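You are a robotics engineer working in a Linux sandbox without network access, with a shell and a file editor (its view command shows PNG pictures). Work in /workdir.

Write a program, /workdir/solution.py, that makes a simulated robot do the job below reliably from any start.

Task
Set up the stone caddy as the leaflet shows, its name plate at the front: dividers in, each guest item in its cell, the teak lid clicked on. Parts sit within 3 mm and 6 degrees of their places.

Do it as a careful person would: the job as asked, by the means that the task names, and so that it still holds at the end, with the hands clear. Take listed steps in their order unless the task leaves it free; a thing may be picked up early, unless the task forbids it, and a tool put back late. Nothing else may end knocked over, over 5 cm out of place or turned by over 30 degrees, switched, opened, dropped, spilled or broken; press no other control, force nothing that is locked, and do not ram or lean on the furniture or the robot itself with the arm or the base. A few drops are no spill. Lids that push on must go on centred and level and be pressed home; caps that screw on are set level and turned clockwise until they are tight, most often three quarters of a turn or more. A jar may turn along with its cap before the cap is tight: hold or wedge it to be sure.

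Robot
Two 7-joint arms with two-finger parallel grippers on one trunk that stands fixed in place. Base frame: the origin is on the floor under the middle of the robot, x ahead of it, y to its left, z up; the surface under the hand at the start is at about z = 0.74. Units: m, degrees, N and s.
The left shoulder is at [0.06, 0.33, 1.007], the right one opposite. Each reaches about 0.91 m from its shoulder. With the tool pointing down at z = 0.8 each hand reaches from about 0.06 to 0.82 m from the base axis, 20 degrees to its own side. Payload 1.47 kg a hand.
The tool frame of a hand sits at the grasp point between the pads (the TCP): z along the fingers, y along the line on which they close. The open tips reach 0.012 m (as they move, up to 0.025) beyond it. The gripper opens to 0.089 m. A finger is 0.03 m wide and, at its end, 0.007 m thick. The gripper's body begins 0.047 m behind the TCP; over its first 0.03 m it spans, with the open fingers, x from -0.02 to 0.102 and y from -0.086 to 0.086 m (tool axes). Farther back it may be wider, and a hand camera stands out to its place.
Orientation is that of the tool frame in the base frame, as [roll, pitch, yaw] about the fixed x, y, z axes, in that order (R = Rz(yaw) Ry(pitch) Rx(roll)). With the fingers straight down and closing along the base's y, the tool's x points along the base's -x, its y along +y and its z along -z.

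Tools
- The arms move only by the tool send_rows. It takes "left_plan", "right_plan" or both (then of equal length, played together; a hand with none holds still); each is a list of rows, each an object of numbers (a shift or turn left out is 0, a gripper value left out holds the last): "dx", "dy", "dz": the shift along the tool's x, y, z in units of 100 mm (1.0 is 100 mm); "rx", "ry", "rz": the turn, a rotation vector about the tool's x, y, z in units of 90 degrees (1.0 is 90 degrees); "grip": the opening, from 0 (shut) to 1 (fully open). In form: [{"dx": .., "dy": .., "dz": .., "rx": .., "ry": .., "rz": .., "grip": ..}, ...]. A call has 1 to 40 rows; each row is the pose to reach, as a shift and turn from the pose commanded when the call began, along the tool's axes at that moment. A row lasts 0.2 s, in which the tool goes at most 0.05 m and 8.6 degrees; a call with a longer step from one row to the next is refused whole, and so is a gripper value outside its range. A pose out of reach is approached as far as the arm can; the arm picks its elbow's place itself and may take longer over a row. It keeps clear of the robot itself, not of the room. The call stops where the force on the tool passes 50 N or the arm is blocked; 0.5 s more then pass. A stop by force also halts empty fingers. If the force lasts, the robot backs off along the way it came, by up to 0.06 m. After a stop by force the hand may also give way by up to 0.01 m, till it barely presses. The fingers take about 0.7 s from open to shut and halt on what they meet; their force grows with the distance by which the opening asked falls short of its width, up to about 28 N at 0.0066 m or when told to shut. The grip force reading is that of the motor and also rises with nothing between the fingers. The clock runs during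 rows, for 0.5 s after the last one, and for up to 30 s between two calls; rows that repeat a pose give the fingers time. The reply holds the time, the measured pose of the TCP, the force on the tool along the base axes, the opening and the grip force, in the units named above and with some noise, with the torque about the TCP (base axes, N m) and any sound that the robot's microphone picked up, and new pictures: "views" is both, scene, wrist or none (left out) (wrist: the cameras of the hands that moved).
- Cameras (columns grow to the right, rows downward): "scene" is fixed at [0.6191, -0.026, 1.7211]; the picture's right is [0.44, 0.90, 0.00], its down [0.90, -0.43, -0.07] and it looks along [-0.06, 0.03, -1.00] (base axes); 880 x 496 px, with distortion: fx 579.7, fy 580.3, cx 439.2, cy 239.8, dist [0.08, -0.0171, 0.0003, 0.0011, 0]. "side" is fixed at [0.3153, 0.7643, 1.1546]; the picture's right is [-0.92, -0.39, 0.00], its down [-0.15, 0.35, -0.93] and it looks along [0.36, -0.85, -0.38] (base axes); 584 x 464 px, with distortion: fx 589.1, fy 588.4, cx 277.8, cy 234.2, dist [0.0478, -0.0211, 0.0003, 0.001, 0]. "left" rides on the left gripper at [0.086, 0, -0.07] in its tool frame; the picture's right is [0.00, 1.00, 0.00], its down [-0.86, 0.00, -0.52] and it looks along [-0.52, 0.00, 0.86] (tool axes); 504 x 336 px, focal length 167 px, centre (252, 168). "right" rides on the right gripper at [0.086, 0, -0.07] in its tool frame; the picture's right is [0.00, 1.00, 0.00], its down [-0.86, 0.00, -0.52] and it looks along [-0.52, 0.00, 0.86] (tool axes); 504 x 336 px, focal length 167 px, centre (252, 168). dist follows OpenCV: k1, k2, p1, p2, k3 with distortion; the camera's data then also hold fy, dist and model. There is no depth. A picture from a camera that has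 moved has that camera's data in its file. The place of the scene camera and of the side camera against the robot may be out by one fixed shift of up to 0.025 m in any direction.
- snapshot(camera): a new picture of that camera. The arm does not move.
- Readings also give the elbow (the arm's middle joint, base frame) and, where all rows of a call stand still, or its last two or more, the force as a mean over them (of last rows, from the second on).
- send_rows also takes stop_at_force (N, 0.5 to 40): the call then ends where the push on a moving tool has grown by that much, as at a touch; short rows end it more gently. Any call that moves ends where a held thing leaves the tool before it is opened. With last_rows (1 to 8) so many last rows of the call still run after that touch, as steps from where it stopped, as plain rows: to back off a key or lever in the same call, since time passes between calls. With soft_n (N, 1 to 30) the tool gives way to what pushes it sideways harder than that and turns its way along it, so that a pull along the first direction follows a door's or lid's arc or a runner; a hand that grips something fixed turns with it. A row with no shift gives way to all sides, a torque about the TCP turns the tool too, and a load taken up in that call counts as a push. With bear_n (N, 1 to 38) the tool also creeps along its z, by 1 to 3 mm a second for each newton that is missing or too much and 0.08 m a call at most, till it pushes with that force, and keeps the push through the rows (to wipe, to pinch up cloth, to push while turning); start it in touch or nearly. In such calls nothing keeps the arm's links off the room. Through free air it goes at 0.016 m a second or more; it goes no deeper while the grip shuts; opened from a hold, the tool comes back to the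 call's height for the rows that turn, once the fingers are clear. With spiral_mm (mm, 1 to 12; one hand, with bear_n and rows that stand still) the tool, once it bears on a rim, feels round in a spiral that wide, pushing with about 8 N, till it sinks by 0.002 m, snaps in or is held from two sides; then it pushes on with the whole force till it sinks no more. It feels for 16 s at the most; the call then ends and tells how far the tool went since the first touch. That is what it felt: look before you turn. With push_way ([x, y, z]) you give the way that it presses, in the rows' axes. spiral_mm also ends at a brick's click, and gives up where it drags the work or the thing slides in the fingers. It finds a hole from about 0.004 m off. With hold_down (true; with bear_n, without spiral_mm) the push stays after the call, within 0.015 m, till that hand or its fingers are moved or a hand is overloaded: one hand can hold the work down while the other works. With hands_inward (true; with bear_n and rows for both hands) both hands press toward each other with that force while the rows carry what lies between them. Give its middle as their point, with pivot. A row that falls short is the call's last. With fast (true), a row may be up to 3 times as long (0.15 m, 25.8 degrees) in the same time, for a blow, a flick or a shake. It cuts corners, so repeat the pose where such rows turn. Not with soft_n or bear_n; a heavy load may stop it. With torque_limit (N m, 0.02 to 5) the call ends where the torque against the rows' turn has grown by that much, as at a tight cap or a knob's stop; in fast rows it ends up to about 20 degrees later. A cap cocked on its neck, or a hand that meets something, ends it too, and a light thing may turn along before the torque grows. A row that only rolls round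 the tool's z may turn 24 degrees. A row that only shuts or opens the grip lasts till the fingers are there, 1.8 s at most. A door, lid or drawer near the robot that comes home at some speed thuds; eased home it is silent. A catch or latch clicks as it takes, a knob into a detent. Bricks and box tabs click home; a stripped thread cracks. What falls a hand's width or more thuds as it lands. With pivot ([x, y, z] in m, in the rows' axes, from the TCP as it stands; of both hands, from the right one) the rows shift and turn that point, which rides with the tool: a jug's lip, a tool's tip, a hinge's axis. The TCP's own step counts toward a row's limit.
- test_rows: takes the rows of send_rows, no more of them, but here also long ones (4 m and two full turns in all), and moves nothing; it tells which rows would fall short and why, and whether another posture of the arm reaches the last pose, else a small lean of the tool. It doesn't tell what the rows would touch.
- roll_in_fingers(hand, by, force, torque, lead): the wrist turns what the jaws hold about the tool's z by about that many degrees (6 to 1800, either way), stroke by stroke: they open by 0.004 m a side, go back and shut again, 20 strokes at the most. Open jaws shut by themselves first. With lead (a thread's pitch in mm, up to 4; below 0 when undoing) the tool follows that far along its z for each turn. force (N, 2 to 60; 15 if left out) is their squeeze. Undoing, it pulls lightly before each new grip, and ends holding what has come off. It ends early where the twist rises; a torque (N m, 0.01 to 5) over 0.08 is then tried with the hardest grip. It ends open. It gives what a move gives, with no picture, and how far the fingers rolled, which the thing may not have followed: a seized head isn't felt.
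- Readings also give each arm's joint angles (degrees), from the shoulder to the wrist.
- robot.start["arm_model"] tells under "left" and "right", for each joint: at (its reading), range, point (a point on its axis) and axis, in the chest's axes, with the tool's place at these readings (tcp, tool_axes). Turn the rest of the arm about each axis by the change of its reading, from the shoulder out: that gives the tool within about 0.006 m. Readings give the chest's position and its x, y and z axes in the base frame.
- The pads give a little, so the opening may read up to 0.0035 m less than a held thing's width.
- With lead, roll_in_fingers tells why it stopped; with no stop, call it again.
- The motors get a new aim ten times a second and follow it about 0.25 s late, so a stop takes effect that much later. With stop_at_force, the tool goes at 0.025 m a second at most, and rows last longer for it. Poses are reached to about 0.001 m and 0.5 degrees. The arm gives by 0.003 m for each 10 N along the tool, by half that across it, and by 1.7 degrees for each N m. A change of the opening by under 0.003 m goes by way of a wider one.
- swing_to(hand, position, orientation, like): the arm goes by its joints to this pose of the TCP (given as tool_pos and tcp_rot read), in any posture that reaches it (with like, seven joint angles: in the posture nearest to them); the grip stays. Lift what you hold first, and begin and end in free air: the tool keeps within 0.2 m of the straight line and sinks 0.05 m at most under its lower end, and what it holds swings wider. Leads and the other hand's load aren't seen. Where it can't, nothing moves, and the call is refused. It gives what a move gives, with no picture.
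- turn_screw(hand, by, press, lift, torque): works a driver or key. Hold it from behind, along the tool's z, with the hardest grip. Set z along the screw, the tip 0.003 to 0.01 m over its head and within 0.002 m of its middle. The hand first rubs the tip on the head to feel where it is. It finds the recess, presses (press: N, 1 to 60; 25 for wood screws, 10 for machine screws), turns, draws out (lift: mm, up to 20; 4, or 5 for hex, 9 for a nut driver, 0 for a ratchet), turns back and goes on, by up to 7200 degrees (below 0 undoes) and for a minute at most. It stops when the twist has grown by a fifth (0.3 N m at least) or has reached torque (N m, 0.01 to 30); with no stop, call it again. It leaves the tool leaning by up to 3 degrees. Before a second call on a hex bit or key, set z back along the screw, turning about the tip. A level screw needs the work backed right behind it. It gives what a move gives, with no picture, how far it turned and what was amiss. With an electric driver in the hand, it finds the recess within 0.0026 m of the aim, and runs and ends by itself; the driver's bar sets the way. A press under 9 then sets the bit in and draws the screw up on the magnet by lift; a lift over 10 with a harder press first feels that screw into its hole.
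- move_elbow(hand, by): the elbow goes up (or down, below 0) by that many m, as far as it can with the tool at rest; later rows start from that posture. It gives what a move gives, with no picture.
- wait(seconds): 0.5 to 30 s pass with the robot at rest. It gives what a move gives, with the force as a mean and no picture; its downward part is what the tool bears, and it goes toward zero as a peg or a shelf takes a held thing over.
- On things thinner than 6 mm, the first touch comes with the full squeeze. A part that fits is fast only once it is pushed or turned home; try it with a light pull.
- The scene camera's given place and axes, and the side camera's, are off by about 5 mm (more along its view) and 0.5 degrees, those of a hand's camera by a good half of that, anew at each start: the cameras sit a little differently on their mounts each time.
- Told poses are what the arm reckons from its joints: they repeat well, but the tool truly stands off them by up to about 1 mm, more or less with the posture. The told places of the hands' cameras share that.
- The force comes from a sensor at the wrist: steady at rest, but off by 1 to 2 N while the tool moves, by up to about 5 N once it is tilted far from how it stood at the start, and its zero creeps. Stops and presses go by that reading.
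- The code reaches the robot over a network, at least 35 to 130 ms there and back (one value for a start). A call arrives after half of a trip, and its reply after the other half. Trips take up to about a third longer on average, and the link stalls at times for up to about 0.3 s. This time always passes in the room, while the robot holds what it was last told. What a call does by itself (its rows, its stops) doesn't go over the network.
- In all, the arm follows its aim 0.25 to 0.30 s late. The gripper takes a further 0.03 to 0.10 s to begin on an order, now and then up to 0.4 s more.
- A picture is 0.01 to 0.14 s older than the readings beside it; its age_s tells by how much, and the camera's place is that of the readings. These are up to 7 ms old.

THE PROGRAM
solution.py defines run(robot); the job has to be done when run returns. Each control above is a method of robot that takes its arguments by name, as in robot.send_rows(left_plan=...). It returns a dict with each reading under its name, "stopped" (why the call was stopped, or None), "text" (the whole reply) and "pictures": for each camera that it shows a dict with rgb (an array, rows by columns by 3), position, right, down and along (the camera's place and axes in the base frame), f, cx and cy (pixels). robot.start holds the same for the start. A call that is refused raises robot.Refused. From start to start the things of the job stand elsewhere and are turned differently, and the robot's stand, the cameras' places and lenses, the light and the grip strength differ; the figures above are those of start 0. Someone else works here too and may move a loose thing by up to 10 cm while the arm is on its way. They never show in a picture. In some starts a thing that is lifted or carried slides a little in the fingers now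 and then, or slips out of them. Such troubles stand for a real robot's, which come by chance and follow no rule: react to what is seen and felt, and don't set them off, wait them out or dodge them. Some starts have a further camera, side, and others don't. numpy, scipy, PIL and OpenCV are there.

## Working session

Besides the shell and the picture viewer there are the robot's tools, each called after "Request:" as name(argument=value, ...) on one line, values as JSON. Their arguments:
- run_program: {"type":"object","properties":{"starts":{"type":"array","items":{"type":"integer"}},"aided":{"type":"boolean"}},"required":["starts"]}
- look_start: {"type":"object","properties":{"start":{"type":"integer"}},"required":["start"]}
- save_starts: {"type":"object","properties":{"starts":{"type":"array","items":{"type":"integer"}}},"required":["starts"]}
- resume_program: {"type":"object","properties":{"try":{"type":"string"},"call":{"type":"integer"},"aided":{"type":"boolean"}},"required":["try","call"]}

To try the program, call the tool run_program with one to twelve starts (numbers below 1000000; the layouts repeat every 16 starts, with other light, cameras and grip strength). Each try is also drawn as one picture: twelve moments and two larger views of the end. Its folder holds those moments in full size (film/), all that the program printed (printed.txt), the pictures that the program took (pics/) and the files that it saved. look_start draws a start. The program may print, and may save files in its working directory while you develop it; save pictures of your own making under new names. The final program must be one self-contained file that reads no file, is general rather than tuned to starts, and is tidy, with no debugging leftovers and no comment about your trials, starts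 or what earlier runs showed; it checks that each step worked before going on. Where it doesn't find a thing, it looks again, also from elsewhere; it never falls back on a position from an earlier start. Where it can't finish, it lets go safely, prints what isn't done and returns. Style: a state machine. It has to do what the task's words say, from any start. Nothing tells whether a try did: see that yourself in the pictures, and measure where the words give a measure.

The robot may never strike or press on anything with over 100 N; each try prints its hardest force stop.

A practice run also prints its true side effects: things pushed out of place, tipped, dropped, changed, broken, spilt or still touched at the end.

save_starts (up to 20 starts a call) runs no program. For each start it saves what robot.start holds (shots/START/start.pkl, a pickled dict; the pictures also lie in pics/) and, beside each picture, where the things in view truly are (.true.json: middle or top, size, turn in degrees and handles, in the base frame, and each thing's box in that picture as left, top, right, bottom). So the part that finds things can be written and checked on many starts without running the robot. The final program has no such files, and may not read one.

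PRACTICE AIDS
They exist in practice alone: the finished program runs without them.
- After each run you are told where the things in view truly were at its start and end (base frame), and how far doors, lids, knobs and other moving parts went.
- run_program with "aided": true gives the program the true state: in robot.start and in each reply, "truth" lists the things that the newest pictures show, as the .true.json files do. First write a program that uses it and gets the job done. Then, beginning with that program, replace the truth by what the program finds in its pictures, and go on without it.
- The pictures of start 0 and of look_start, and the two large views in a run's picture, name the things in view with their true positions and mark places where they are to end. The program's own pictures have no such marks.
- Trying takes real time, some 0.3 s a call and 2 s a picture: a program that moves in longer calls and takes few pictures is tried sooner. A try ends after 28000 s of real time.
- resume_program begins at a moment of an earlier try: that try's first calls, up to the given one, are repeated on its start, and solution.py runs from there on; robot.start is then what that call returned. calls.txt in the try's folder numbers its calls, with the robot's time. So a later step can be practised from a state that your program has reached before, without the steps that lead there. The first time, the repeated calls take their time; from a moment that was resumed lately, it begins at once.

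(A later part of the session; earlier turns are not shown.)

```bash
cd /workdir && grep -v '> survey\|> choose' runs/014_start0/log.txt | sed 's/doubt.*//; s/climb.*moved/mv/' | cut -c1-170
```

```text
128 #4 > pick_to_insert long divider left
136 #7 refine long divider merit 0.76 share 0.96 189 mv [3.00 -12.31] 0.41 at [542.00 318.22]
142 #10 refine long divider merit 0.54 share 0.86 350 mv [0.19 0.06] 0.00 at [542.18 318.28]
149 #15 > insert long divider left
153 #17   true-hold [0.39 -0.04 0.44] tilt 0
153 #17 sight long divider caddy [-0.17 0.25] 0.03 272 334 held [-0.79 -0.08 0.39] [0.05 0.37 -0.06] 81 81 
162 #22 lower long divider at [-0.06 -0.53 -26.06] [0.10 -0.30 -0.22]
164 #23    press [0.04 -0.53 -25.86] [0.34 0.16 -2.23] [0.01 -0.18 -0.01]
170 #25 lower long divider at [1.13 -0.22 -0.06] [0.10 -0.20 -0.22]
181 #32 > pick_to_insert first short divider left
190 #35 refine first short divider merit 0.82 share 0.98 139 mv [1.90 -5.92] -0.33 at [586.50 321.67]
197 #38 refine first short divider merit 0.74 share 0.89 279 mv [0.63 0.07] 0.13 at [587.13 321.74]
203 #43 > insert first short divider left
209 #45   true-hold [-0.36 -0.08 2.56] tilt 3
209 #45 sight first short divider caddy [-0.23 -0.37] -0.02 301 394 held [0.56 -0.04 0.37] [0.08 -3.42 -0.03] 80 82 
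216 #48 lower first short divider at [2.04 0.36 -25.84] [-0.02 -0.02 -0.07]
218 #49    press [1.88 0.55 -24.85] [-0.21 -0.15 -0.01] [-0.01 0.05 -0.01]
222 #50 lower first short divider at [0.69 0.42 -1.58] [-0.02 0.08 -0.07]
223 #51    press [0.68 0.42 -1.48] [-0.60 -0.59 -2.41] [0.01 0.10 0.00]
226 #53 lower first short divider at [0.39 0.12 -1.50] [-0.02 0.08 -0.07]
227 #54    press [0.38 0.22 -1.40] [-0.39 -0.30 -2.57] [0.02 0.06 -0.01]
229 #56 lower first short divider at [0.21 0.62 -1.91] [-0.02 0.08 -0.07]
231 #57    press [0.30 0.72 -1.80] [-0.43 -0.54 -2.34] [0.00 0.03 -0.01]
233 #59 lower first short divider at [0.39 -0.28 -1.60] [-0.02 0.08 -0.07]
234 #60    press [0.49 -0.18 -1.59] [-0.40 -0.35 -2.44] [-0.01 0.06 -0.01]
237 #62 lower first short divider at [0.18 -0.08 -1.41] [-0.02 0.08 -0.07]
247 #69 > pick_to_insert second short divider left
256 #72 refine second short divider merit 0.83 share 0.99 139 mv [1.75 -6.45] -0.50 at [631.44 325.23]
262 #75 refine second short divider merit 0.71 share 0.89 279 mv [0.61 0.03] 0.14 at [632.05 325.26]
269 #80 > insert second short divider left
274 #82   true-hold [0.86 -0.09 0.93] tilt 0
274 #82 sight second short divider caddy [-0.32 0.14] 0.05 379 389 held [0.63 -0.10 -1.67] [0.01 -0.22 -0.03] 73 78 
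289 #88 lower second short divider at [0.20 -0.14 -2.34] [0.11 0.08 0.19]
290 #89    press [0.19 0.26 -2.34] [0.41 -1.55 -2.47] [0.09 -0.05 0.03]
293 #91 lower second short divider at [1.10 -0.43 -2.14] [0.11 -0.02 0.19]
294 #92    press [1.10 -0.43 -2.14] [-0.40 -0.09 -2.45] [0.02 -0.08 0.02]
297 #94 lower second short divider at [1.60 -0.23 -2.44] [0.11 -0.02 0.19]
298 #95    press [1.60 -0.13 -2.44] [-0.63 -0.38 -2.27] [0.00 -0.05 0.00]
301 #97 lower second short divider at [1.60 -0.43 -2.34] [0.11 -0.02 0.19]
302 #98    press [1.60 -0.43 -2.34] [-0.79 -0.02 -2.31] [-0.01 -0.09 -0.01]
304 #100 lower second short divider at [1.50 -0.53 -3.04] [0.11 -0.02 0.19]
306 #101    press [1.60 -0.33 -2.44] [-3.60 0.31 -1.64] [0.00 -0.02 -0.01]
308 #103 lower second short divider at [1.81 -0.43 -4.24] [0.11 -0.32 0.19]
309 #104    press [1.70 0.27 -3.44] [-3.02 -0.42 -0.99] [0.02 -0.06 -0.02]
312 #106 lower second short divider at [1.61 -0.53 -4.24] [0.11 -0.32 0.19]
313 #107    press [1.60 -0.23 -3.74] [-3.75 0.08 -1.46] [0.04 0.01 -0.01]
316 #109 lower second short divider at [1.70 -0.53 -2.24] [0.11 -0.22 0.19]
317 #110    press [1.70 -0.43 -2.04] [-1.02 -0.35 -2.22] [-0.02 0.05 -0.02]
320 #112 lower second short divider at [1.80 -0.33 -2.44] [0.11 -0.22 0.19]
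321 #113    press [1.80 -0.23 -2.24] [-0.87 -0.33 -2.16] [-0.04 0.09 -0.00]
324 #115 lower second short divider at [1.40 -0.43 -2.34] [0.11 -0.22 0.19]
325 #116    press [1.50 -0.43 -2.14] [-0.57 0.12 -1.93] [-0.02 0.06 -0.01]
328 #118 > insert second short divider left
331 #120   true-hold [0.01 0.39 2.73] tilt 0
331 #120 sight second short divider caddy [-0.53 0.26] -0.16 307 386 held [0.14 -0.02 -0.99] [-0.01 -0.29 0.03] 76 80 
337 #122 lower second short divider at [1.06 -0.12 -20.24] [0.01 0.08 0.13]
338 #123    press [0.75 0.28 -19.64] [1.35 -0.32 -0.79] [-0.00 0.05 -0.01]
343 #125 lower second short divider at [0.59 0.08 -2.24] [0.01 -0.02 0.13]
345 #126    press [0.69 0.18 -2.24] [-0.30 -0.40 -2.49] [-0.02 -0.08 -0.01]
347 #128 lower second short divider at [0.78 0.38 -2.34] [0.01 0.08 0.13]
348 #129    press [0.88 0.38 -2.34] [-0.50 -0.24 -2.51] [-0.01 -0.04 -0.01]
351 #131 lower second short divider at [1.59 -0.72 -2.34] [0.01 -0.02 0.13]
352 #132    press [1.59 -0.62 -2.34] [-0.31 -0.15 -2.53] [0.01 -0.07 -0.01]
355 #134 lower second short divider at [1.79 -0.62 -2.24] [0.01 0.08 0.13]
356 #135    press [1.79 -0.62 -2.24] [-0.35 -0.49 -2.52] [-0.01 -0.09 -0.00]
359 #137 lower second short divider at [1.99 -0.12 -2.43] [0.01 -0.02 0.13]
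360 #138    press [1.99 -0.32 -2.33] [-1.83 0.97 -2.39] [-0.09 -0.10 0.02]
362 #140 lower second short divider at [1.89 -0.42 -2.94] [0.01 -0.02 0.03]
364 #141    press [1.79 -0.02 -2.84] [-3.32 -0.93 -1.43] [0.00 -0.05 -0.06]
366 #143 lower second short divider at [2.00 -0.51 -4.93] [0.01 -0.02 0.13]
367 #144    press [2.09 -0.31 -4.03] [-2.02 0.25 -0.51] [-0.03 -0.07 0.03]
369 #145 lower second short divider at [1.89 -0.42 -2.24] [0.01 -0.02 0.13]
370 #146    press [1.89 -0.12 -2.14] [-3.22 -1.43 -3.02] [0.05 -0.07 -0.05]
372 #148 lower second short divider at [1.99 -0.62 -3.73] [-0.09 -0.02 0.13]
374 #149    press [1.99 -0.72 -3.43] [-1.95 1.59 -1.53] [-0.02 -0.04 -0.01]
376 #151 > insert second short divider left
379 #153   true-hold [-0.53 0.05 2.47] tilt 0
379 #153 sight second short divider caddy [0.54 0.40] 0.09 340 381 held [0.04 0.01 -0.85] [0.02 -0.30 0.02] 75 78 
389 #156 lower second short divider at [0.71 -0.05 -2.14] [-0.09 0.08 0.22]
390 #157    press [0.81 0.05 -2.14] [-0.30 -0.29 -2.32] [0.00 -0.10 -0.01]
393 #159 lower second short divider at [0.91 0.05 -2.24] [-0.09 0.08 0.22]
394 #160    press [1.01 0.05 -2.24] [-0.30 -0.24 -2.07] [0.02 -0.08 -0.01]
396 #162 lower second short divider at [1.51 -0.45 -2.34] [-0.09 0.08 0.22]
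398 #163    press [1.51 -0.45 -2.34] [-0.43 -0.24 -2.15] [-0.01 -0.09 -0.01]
400 #165 lower second short divider at [1.51 0.05 -3.24] [-0.09 -0.02 0.22]
402 #166    press [1.41 -0.55 -2.54] [-1.63 0.63 -0.36] [-0.05 -0.08 -0.00]
403 #167 lower second short divider at [1.51 -0.55 -2.34] [-0.09 -0.02 0.22]
404 #168    press [1.51 -0.45 -2.34] [-2.90 -1.04 -2.85] [0.01 -0.10 -0.02]
406 #170 lower second short divider at [1.42 -0.35 -3.84] [-0.09 -0.02 0.22]
407 #171    press [1.51 -0.25 -2.74] [-2.07 0.34 -0.43] [-0.05 -0.08 0.02]
408 #172 lower second short divider at [1.51 -0.25 -2.44] [-0.09 -0.02 0.22]
410 #173    press [1.51 -0.15 -2.34] [-3.10 -0.92 -2.64] [0.02 -0.11 -0.01]
412 #175 lower second short divider at [1.42 -0.35 -3.94] [-0.09 0.08 0.22]
413 #176    press [1.42 -0.35 -3.74] [-1.87 1.60 -1.31] [-0.06 -0.07 -0.01]
416 #178 lower second short divider at [1.41 -0.45 -2.34] [-0.09 0.08 0.22]
417 #179    press [1.41 -0.45 -2.34] [-0.58 -0.48 -2.28] [-0.06 -0.06 -0.00]
420 #181 lower second short divider at [1.62 -0.45 -3.34] [-0.09 0.08 0.22]
421 #182    press [1.72 -0.65 -3.04] [-1.77 1.09 -1.08] [-0.06 -0.04 -0.00]
424 #184 > insert second short divider left
427 #186   true-hold [-0.13 -0.20 2.17] tilt 0
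427 #186 sight second short divider caddy [0.84 0.13] -0.14 313 383 held [0.26 -0.05 0.11] [-0.00 0.40 -0.00] 73 80 
440 #191 lower second short divider at [0.43 0.13 -2.34] [0.11 -0.22 -0.02]
441 #192    press [0.53 0.23 -2.14] [-0.54 -0.24 -2.18] [-0.00 0.08 -0.01]
444 #194 lower second short divider at [-0.07 0.13 -2.34] [0.11 -0.22 -0.02]
445 #195    press [0.03 0.23 -2.24] [-0.36 -0.37 -2.06] [-0.06 0.03 -0.02]
448 #197 lower second short divider at [-0.17 -0.17 -2.34] [0.11 -0.22 -0.02]
449 #198    press [-0.07 -0.07 -2.24] [-0.53 -0.30 -2.00] [-0.01 0.01 -0.01]
452 #200 lower second short divider at [-0.27 -0.37 -2.24] [0.11 -0.12 -0.02]
453 #201    press [-0.27 -0.37 -2.24] [-0.67 -0.49 -2.68] [-0.00 0.01 -0.00]
456 #203 lower second short divider at [-0.47 -0.47 -2.24] [0.11 -0.12 -0.02]
457 #204    press [-0.47 -0.37 -2.24] [-0.54 -0.29 -2.54] [0.01 -0.02 -0.01]
459 #206 lower second short divider at [-0.47 -0.37 -2.34] [0.11 -0.22 -0.02]
460 #207    press [-0.17 -0.27 -2.24] [-0.23 -0.06 -2.00] [0.02 0.01 0.00]
463 #209 lower second short divider at [-0.17 -0.47 -2.34] [0.11 -0.22 -0.02]
464 #210    press [-0.07 -0.47 -2.34] [-0.67 -0.33 -2.48] [0.01 0.03 -0.01]
467 #212 lower second short divider at [-0.57 -0.47 -2.24] [0.11 -0.22 -0.02]
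468 #213    press [-0.57 -0.47 -2.24] [-0.83 -0.55 -2.54] [-0.03 0.02 0.01]
471 #215 lower second short divider at [-0.57 -0.67 -2.35] [0.01 -0.22 0.08]
472 #216    press [-0.67 -0.57 -2.35] [1.72 1.00 -0.88] [-0.01 0.06 0.04]
475 #218 lower second short divider at [-0.47 -0.37 -2.44] [0.11 -0.22 -0.02]
476 #219    press [-0.37 -0.27 -2.44] [-0.79 -0.51 -2.40] [0.01 0.03 -0.01]
479 #221 > give_up second short divider left
479 #221 cpu 4.95
```

```bash
cd /workdir && ls && wc -l src/*.py dev/*.py && cat dev/build.sh && cat src/a_head.py src/b_geometry.py src/c_parts.py
```

```text
dev
pics
runs
shots
solution.py
src
start0
    18 src/a_head.py
   204 src/b_geometry.py
   183 src/c_parts.py
   233 src/d_vision.py
   126 src/e_search.py
   148 src/f_world.py
   129 src/g_arms.py
   193 src/h_planning.py
   298 src/i_job.py
    27 dev/cal1.py
    19 dev/cal2.py
    36 dev/cal3.py
    31 dev/col.py
    23 dev/common.py
    88 dev/dbg.py
    24 dev/e1.py
    31 dev/e2.py
    41 dev/e3.py
    30 dev/e4.py
     5 dev/e5.py
    19 dev/e6.py
     8 dev/e7.py
    44 dev/lib.py
     7 dev/m2.py
    58 dev/mini.py
    12 dev/montage.py
    18 dev/t1.py
    30 dev/t2.py
    15 dev/t3.py
    35 dev/t4.py
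    15 dev/t5.py
    16 dev/t6.py
    24 dev/t7.py
  2188 total
#!/bin/bash
# usage: build.sh [extra dev files]
cd /workdir && cat src/[a-y]_*.py "$@" > solution.py && python -c "compile(open('solution.py').read(),'s','exec')"
"""Sets up the amenity caddy as its leaflet shows.

The caddy is slid to a place within reach, its name plate toward the robot. Then the long
divider, the two short ones, the three bottles, the two boxes and the jar go in, and the teak
lid is clicked onto the jar. A state machine drives the work; each step is checked by sight
and touch before the next begins.

Things are found by their colours in the fixed camera, and measured by fitting the edges of
their shapes in the hand cameras. Units: metres, degrees and newtons, in the base frame.
A pose is a 4 x 4 matrix. A thing's own frame stands on the middle of its foot, z up.
"""
import collections
import itertools

import cv2
import numpy as np
from scipy.spatial.transform import Rotation


# ---------------------------------------------------------------------------------------------
# Geometry
# ---------------------------------------------------------------------------------------------

def wrap(angle, period=360.0):
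    return (angle + period / 2) % period - period / 2


def shift(x=0.0, y=0.0, z=0.0):
    pose = np.eye(4)
    pose[:3, 3] = x, y, z
    return pose


def turn(axis, angle):
    pose = np.eye(4)
    i, j = {'x': (1, 2), 'y': (2, 0), 'z': (0, 1)}[axis]
    c, s = np.cos(np.radians(angle)), np.sin(np.radians(angle))
    pose[i, i], pose[i, j], pose[j, i], pose[j, j] = c, -s, s, c
    return pose


def standing(x, y, z, yaw=0.0):
    return shift(x, y, z) @ turn('z', yaw)


def twist(vector):
    """The pose for a shift and a rotation vector (radians)."""
    pose = shift(*vector[:3])
    pose[:3, :3] = Rotation.from_rotvec(vector[3:]).as_matrix()
    return pose


def untwist(pose):
    return np.r_[pose[:3, 3], Rotation.from_matrix(pose[:3, :3]).as_rotvec()]


def inverse(pose):
    out = np.eye(4)
    out[:3, :3] = pose[:3, :3].T
    out[:3, 3] = -pose[:3, :3].T @ pose[:3, 3]
    return out


def apply(pose, points):
    return np.asarray(points) @ pose[:3, :3].T + pose[:3, 3]


def bearing(vector):
    return np.degrees(np.arctan2(vector[1], vector[0]))


def yaw_of(pose):
    return bearing(pose[:, 0])


def lean_of(pose):
    """The angle between the pose's z and straight up."""
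    return np.degrees(np.arccos(np.clip(pose[2, 2], -1, 1)))


def length(vector):
    return float(np.linalg.norm(vector))


def unit(vectors):
    return vectors / np.maximum(np.linalg.norm(vectors, axis=-1, keepdims=True), 1e-12)


class Block:
    """A box along the axes of its thing."""

    def __init__(self, x, y, z):
        self.low, self.high = np.sort([x, y, z], axis=1).T
        self.corners = np.array(list(itertools.product(*zip(self.low, self.high))))

    def distance(self, points):
        out = np.maximum(self.low - points, points - self.high)
        return np.linalg.norm(np.maximum(out, 0), axis=-1) + np.minimum(out.max(-1), 0)

    def skin(self, step):
        lines = [np.linspace(a, b, int(np.ceil((b - a) / step)) + 1)
                 for a, b in zip(self.low, self.high)]
        points = np.stack(np.meshgrid(*lines), axis=-1).reshape(-1, 3)
        return points[self.distance(points) > -1e-9]

    def crosses(self, starts, ways, grow):
        """Which of the stretches from starts to starts + ways pass through it."""
        ways = np.where(np.abs(ways) < 1e-12, 1e-12, ways)
        a, b = (self.low - grow - starts) / ways, (self.high + grow - starts) / ways
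        return np.maximum(np.minimum(a, b).max(-1), 0) < np.minimum(np.maximum(a, b).min(-1), 1)


class Drum:
    """A cylinder round the z axis of its thing."""

    def __init__(self, radius, foot, top):
        self.radius, self.foot, self.top = radius, foot, top
        around = np.linspace(0, 2 * np.pi, 20, endpoint=False)
        self.corners = np.array([(radius * np.cos(a), radius * np.sin(a), z)
                                 for z in (foot, top) for a in around])

    def distance(self, points):
        across = np.hypot(points[..., 0], points[..., 1]) - self.radius
        along = np.maximum(self.foot - points[..., 2], points[..., 2] - self.top)
        return (np.hypot(np.maximum(across, 0), np.maximum(along, 0))
                + np.minimum(np.maximum(across, along), 0))

    def skin(self, step):
        heights = np.linspace(self.foot, self.top, int(np.ceil((self.top - self.foot) / step)) + 1)
        return np.vstack([self.corners[:20] * (1, 1, 0) + (0, 0, z) for z in heights])

    def crosses(self, starts, ways, grow):
        a = np.maximum((ways[:, :2] ** 2).sum(1), 1e-14)
        b = (starts[:, :2] * ways[:, :2]).sum(1)
        square = b * b - a * ((starts[:, :2] ** 2).sum(1) - (self.radius + grow) ** 2)
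        root = np.sqrt(np.maximum(square, 0))
        rise = np.where(np.abs(ways[:, 2]) < 1e-12, 1e-12, ways[:, 2])
        c, d = (self.foot - grow - starts[:, 2]) / rise, (self.top + grow - starts[:, 2]) / rise
        enter = np.maximum(np.maximum((-b - root) / a, np.minimum(c, d)), 0)
        leave = np.minimum(np.minimum((-b + root) / a, np.maximum(c, d)), 1)
        return (square > 0) & (enter < leave)


class Shape:
    """Convex solids, and the edges by which a camera can measure them."""

    STEP = 0.002

    def __init__(self, *solids):
        self.solids = list(solids)
        self.corners = np.vstack([solid.corners for solid in solids])
        self.low, self.high = self.corners.min(0), self.corners.max(0)
        self.middle = (self.low + self.high) / 2
        self.skin = np.vstack([solid.skin(0.012) for solid in solids])
        self.limbs = []
        self.wire = np.zeros((0, 4, 3))     # point, tangent and the normals of the two faces

    def add_line(self, start, end, first, second, gaps=()):
        start, end = np.array(start, float), np.array(end, float)
        size = length(end - start)
        along = np.linspace(0.0012, size - 0.0012, max(2, round(size / self.STEP)))
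        for gap in gaps:
            along = along[np.abs(along - size / 2 - gap) > 0.005]
        way = (end - start) / size
        self.wire = np.vstack([self.wire, [(start + way * s, way, first, second) for s in along]])
        return self

    def add_block_edges(self, block, gaps=None):
        """All twelve edges; gaps tells, by the side's z (1 or -1), where notches cut along x."""
        axes, ends = np.eye(3), {-1: block.low, 1: block.high}
        for way, (j, k) in enumerate(((2, 1), (2, 0), (0, 1))):
            for side_j, side_k in itertools.product((-1, 1), repeat=2):
                start = block.low.copy()
                start[j], start[k] = ends[side_j][j], ends[side_k][k]
                end = start.copy()
                end[way] = block.high[way]
                cuts = (gaps or {}).get(side_j, ()) if way == 0 else ()
                self.add_line(start, end, axes[j] * side_j, axes[k] * side_k, cuts)
        return self

    def add_ring(self, radius, z, facing):
        around = np.linspace(0, 2 * np.pi, round(2 * np.pi * radius / self.STEP), endpoint=False)
        out = np.c_[np.cos(around), np.sin(around), 0 * around]
        ring = [(o * radius + (0, 0, z), (-o[1], o[0], 0), (0, 0, facing), o) for o in out]
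        self.wire = np.vstack([self.wire, ring])
        return self

    def add_limbs(self, *drums):
        self.limbs += drums
        return self

    def distance(self, points):
        return np.min([solid.distance(points) for solid in self.solids], axis=0)

    def crosses(self, starts, ways, grow=0.0):
        return np.any([solid.crosses(starts, ways, grow) for solid in self.solids], axis=0)

    def edges(self, eye):
        """The edge points that show from eye, with tangents, the way off the thing, and
        whether each lies on its outline."""
        points, tangents, first, second = self.wire.transpose(1, 0, 2)
        sight = unit(eye - points)
        a, b = (first * sight).sum(1), (second * sight).sum(1)
        sliver = ((a > 0) & (a < 0.06)) | ((b > 0) & (b < 0.06))
        shown = ((a > 0) | (b > 0)) & ~sliver
        crease = (a > 0) & (b > 0)
        outward = np.where(crease[:, None], second - first, first + second)
        parts = [(points[shown], tangents[shown], outward[shown], crease[shown])]
        for drum in self.limbs:
            if np.hypot(*eye[:2]) > drum.radius * 1.2:
                spread = np.arccos(drum.radius / np.hypot(*eye[:2]))
                z = np.arange(drum.foot + 0.002, drum.top - 0.001, self.STEP)[:, None] * (0, 0, 1)
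                for angle in np.arctan2(eye[1], eye[0]) + np.array([-spread, spread]):
                    out = np.array([np.cos(angle), np.sin(angle), 0])
                    parts.append((z + out * drum.radius, 0 * z + (0, 0, 1), 0 * z + out,
                                  np.zeros(len(z), bool)))
        points, tangents, outward, crease = (np.concatenate(part) for part in zip(*parts))
        outside = points + np.where(crease[:, None], 0, unit(outward) * 0.0008)
        free = ~self.crosses(outside + unit(eye - points) * 0.001, eye - points)
        outline = ~crease & ~self.crosses(outside, points - eye)
        return points[free], tangents[free], outward[free], outline[free]


# ---------------------------------------------------------------------------------------------
# The parts and the gripper
# ---------------------------------------------------------------------------------------------

TABLE = 0.74
RIM, FLOOR, PITCH = 0.040, 0.014, 0.045     # the caddy's rim, its floor and its cells' spacing
CADDY_HALF, WALL = np.array([0.077, 0.0545]), 0.012
STAND_FLOOR, STAND_TOP, DIVIDER_HEIGHT = 0.006, 0.017, 0.040

# Colours as log(red / green), log(blue / green), measured against the table in the same picture:
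# that of grey things, and from there each hue's range of directions and its least strength.
GREY = np.array([0.12, -0.095])
HUES = {'teal': (163, 215, 0.30), 'blue': (115, 158, 0.33), 'purple': (45, 100, 0.20),
        'pink': (-18, 35, 0.14), 'wood': (-63, -28, 0.13), 'yellow': (-95, -65, 0.28)}


def caddy_shape():
    """The name plate is on the side toward -y."""
    (a, b), (c, d) = CADDY_HALF, CADDY_HALF - WALL
    shape = Shape(Block((-a, a), (-b, b), (0, FLOOR)),
                  *(Block((-a, a), (s * d, s * b), (0, RIM)) for s in (-1, 1)),
                  *(Block((s * c, s * a), (-b, b), (0, RIM)) for s in (-1, 1)))
    up = (0, 0, 1)
    for s in (-1, 1):
        shape.add_line((-a, s * b, RIM), (a, s * b, RIM), up, (0, s, 0))
        shape.add_line((s * a, -b, RIM), (s * a, b, RIM), up, (s, 0, 0))
        shape.add_line((-c, s * d, RIM), (c, s * d, RIM), up, (0, -s, 0), (-PITCH / 2, PITCH / 2))
        shape.add_line((s * c, -d, RIM), (s * c, d, RIM), up, (-s, 0, 0), (0,))
    return shape


def leaflet_shape():
    """The board, in a frame that leans with it: x along its foot, z up its face."""
    half, height = 0.2115, 0.303
    shape = Shape(Block((-half, half), (0, 0.005), (0, height)))
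    shape.add_line((-half, 0, 0), (half, 0, 0), (0, -1, 0), (0, 0, -1))
    for s in (-1, 1):
        shape.add_line((s * half, 0, 0), (s * half, 0, 0.2), (0, -1, 0), (s, 0, 0))
    return shape


def divider_shape(size, notches):
    block = Block((-size / 2, size / 2), (-0.0025, 0.0025), (0, DIVIDER_HEIGHT))
    return Shape(block).add_block_edges(block, notches)


def carton_shape():
    block = Block((-0.0185, 0.0185), (-0.0185, 0.0185), (0, 0.058))
    return Shape(block).add_block_edges(block)


def bottle_shape():
    body, cap = Drum(0.018, 0, 0.068), Drum(0.012, 0.079, 0.092)
    shape = Shape(body, Drum(0.014, 0.068, 0.075), Drum(0.010, 0.075, 0.079), cap)
    shape.add_ring(0.0175, 0, -1).add_ring(0.012, 0.079, -1).add_ring(0.012, 0.092, 1)
    return shape.add_limbs(body, cap)


def jar_shape():
    body = Drum(0.018, 0, 0.0465)
    shape = Shape(body, Drum(0.014, 0.0465, 0.0535)).add_ring(0.0175, 0, -1)
    return shape.add_ring(0.018, 0.0465, 1).add_ring(0.0135, 0.0535, 1).add_limbs(body)


def lid_shape():
    drum = Drum(0.018, 0, 0.014)
    return Shape(drum).add_ring(0.0178, 0, -1).add_ring(0.0178, 0.014, 1).add_limbs(drum)


class Thing:
    """Something on the table.

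    colours: its main colour, then others that it shows. rests: the ways it can lie on the
    table, by name, each as its pose over a spot and the turn after which it looks the same
    (0 if round).
    """

    def __init__(self, name, shape, colours, rests):
        self.name, self.shape, self.colours, self.rests = name, shape, colours, rests
        self.top, self.period = shape.high[2], rests['upright'][1]
        self.pose, self.rest = None, 'upright'

    @property
    def middle(self):
        return apply(self.pose, self.shape.middle)


class Part(Thing):
    """Something that goes into the caddy.

    home: its pose there. entry: how far above that it first meets something. head, waist: where
    the fingers can take it, each as the height of their tips on it and its width there. A part
    goes in held by its head; one with a waist can also be stood on the table.
    """

    def __init__(self, name, shape, colours, rests, home, entry, head, waist=None):
        super().__init__(name, shape, colours, rests)
        self.home, self.entry, self.head, self.waist = home, entry, head, waist
        self.placed = False

    def spins(self):
        """The turns about its own axis after which it is as it was."""
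        return [turn('z', angle) for angle in range(0, 360, self.period or 15)]


def make_caddy():
    return Thing('caddy', caddy_shape(), ('grey', *HUES, 'dark'), {'upright': (np.eye(4), 180)})


def make_leaflet():
    return Thing('leaflet', leaflet_shape(), ('grey', *HUES), {'upright': (turn('x', -30), 360)})


def make_parts():
    """The parts in the leaflet's order. The back row is toward +y."""
    def fallen(shape, period):
        return shift(0, shape.high[2] / 2, shape.high[1]) @ turn('x', 90), period

    def divider(name, shape, home, entry, off_middle):
        rests = {'upright': (shift(z=STAND_FLOOR), 180), 'fallen': fallen(shape, 180)}
        return Part(name, shape, ('wood',), rests, home, entry, (0.021, 0.005, off_middle))

    def short_divider(name, x):
        """It is held beside its middle, where it crosses the long one."""
        return divider(name, divider_shape(0.092, {-1: (0,)}), standing(x, 0, FLOOR, 90),
                       DIVIDER_HEIGHT, -PITCH / 2)

    def item(name, shape, colours, period, column, row, head, waist):
        rests = {'upright': (np.eye(4), period), 'fallen': fallen(shape, 180 if period else 360)}
        home = shift(column * PITCH, row * PITCH / 2, FLOOR)
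        return Part(name, shape, colours, rests, home, DIVIDER_HEIGHT, head, waist)

    def bottle(name, colour, column):
        return item(name, bottle_shape(), (colour, 'grey', 'dark'), 0, column, 1,
                    (0.080, 0.024), (0.042, 0.036))

    def carton(name, colour, column):
        return item(name, carton_shape(), (colour,), 90, column, -1, (0.044, 0.037), (0.026, 0.037))

    long_shape = divider_shape(0.137, {1: (-PITCH / 2, PITCH / 2)})
    return [divider('long divider', long_shape, shift(z=FLOOR), RIM - FLOOR, 0),
            short_divider('first short divider', -PITCH / 2),
            short_divider('second short divider', PITCH / 2),
            bottle('shampoo', 'yellow', -1),
            bottle('body lotion', 'pink', 0),
            bottle('shower gel', 'teal', 1),
            carton('bath salts', 'purple', -1),
            carton('shower cap', 'blue', 1),
            item('cotton jar', jar_shape(), ('grey',), 0, 0, -1, (0.0475, 0.028), (0.020, 0.036)),
            Part('teak lid', lid_shape(), ('wood',), {'upright': (np.eye(4), 0)},
                 shift(0, -PITCH / 2, FLOOR + 0.0465), 0.007, (0.006, 0.036), (0.003, 0.036))]


FULL_GAP = 0.0889
CAMERA_MOUNT = (0.086, 0.0, -0.07)


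def tip_reach(gap):
    """How far the finger tips reach beyond the TCP; they swing forward as they shut."""
    return np.sqrt(0.055 ** 2 - (gap / 2 - 0.009) ** 2) - 0.0299


def finger_blocks(gap):
    tip, blocks = tip_reach(gap), []
    for s in (-1, 1):
        inner = s * gap / 2
        blocks += [Block((-0.016, 0.016), (inner, inner + s * 0.007), (tip - 0.040, tip)),
                   Block((-0.016, 0.016), (inner, inner + s * 0.013), (tip - 0.045, tip - 0.017)),
                   Block((-0.020, 0.020), (inner, inner + s * 0.020), (tip - 0.056, tip - 0.037)),
                   Block((-0.020, 0.020), (inner, inner + s * 0.036), (tip - 0.075, tip - 0.050)),
                   Block((-0.020, 0.020), (s * 0.01, inner + s * 0.042), (-0.09, tip - 0.066))]
    return blocks



def gripper_points(gap):
    """Points on the skin of the fingers, the gripper's body, its camera and the wrist."""
    bulk = [Block((-0.022, 0.022), (-0.05, 0.05), (-0.08, -0.047)),
            Block((0.02, 0.106), (-0.025, 0.025), (-0.16, -0.058)),
            Drum(0.045, -0.16, -0.075), Drum(0.06, -0.32, -0.16)]
    return np.vstack([block.skin(0.008) for block in finger_blocks(gap)[:4] + finger_blocks(gap)[5:9]]
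                     + [solid.skin(0.02) for solid in finger_blocks(gap)[4::5] + bulk])
```

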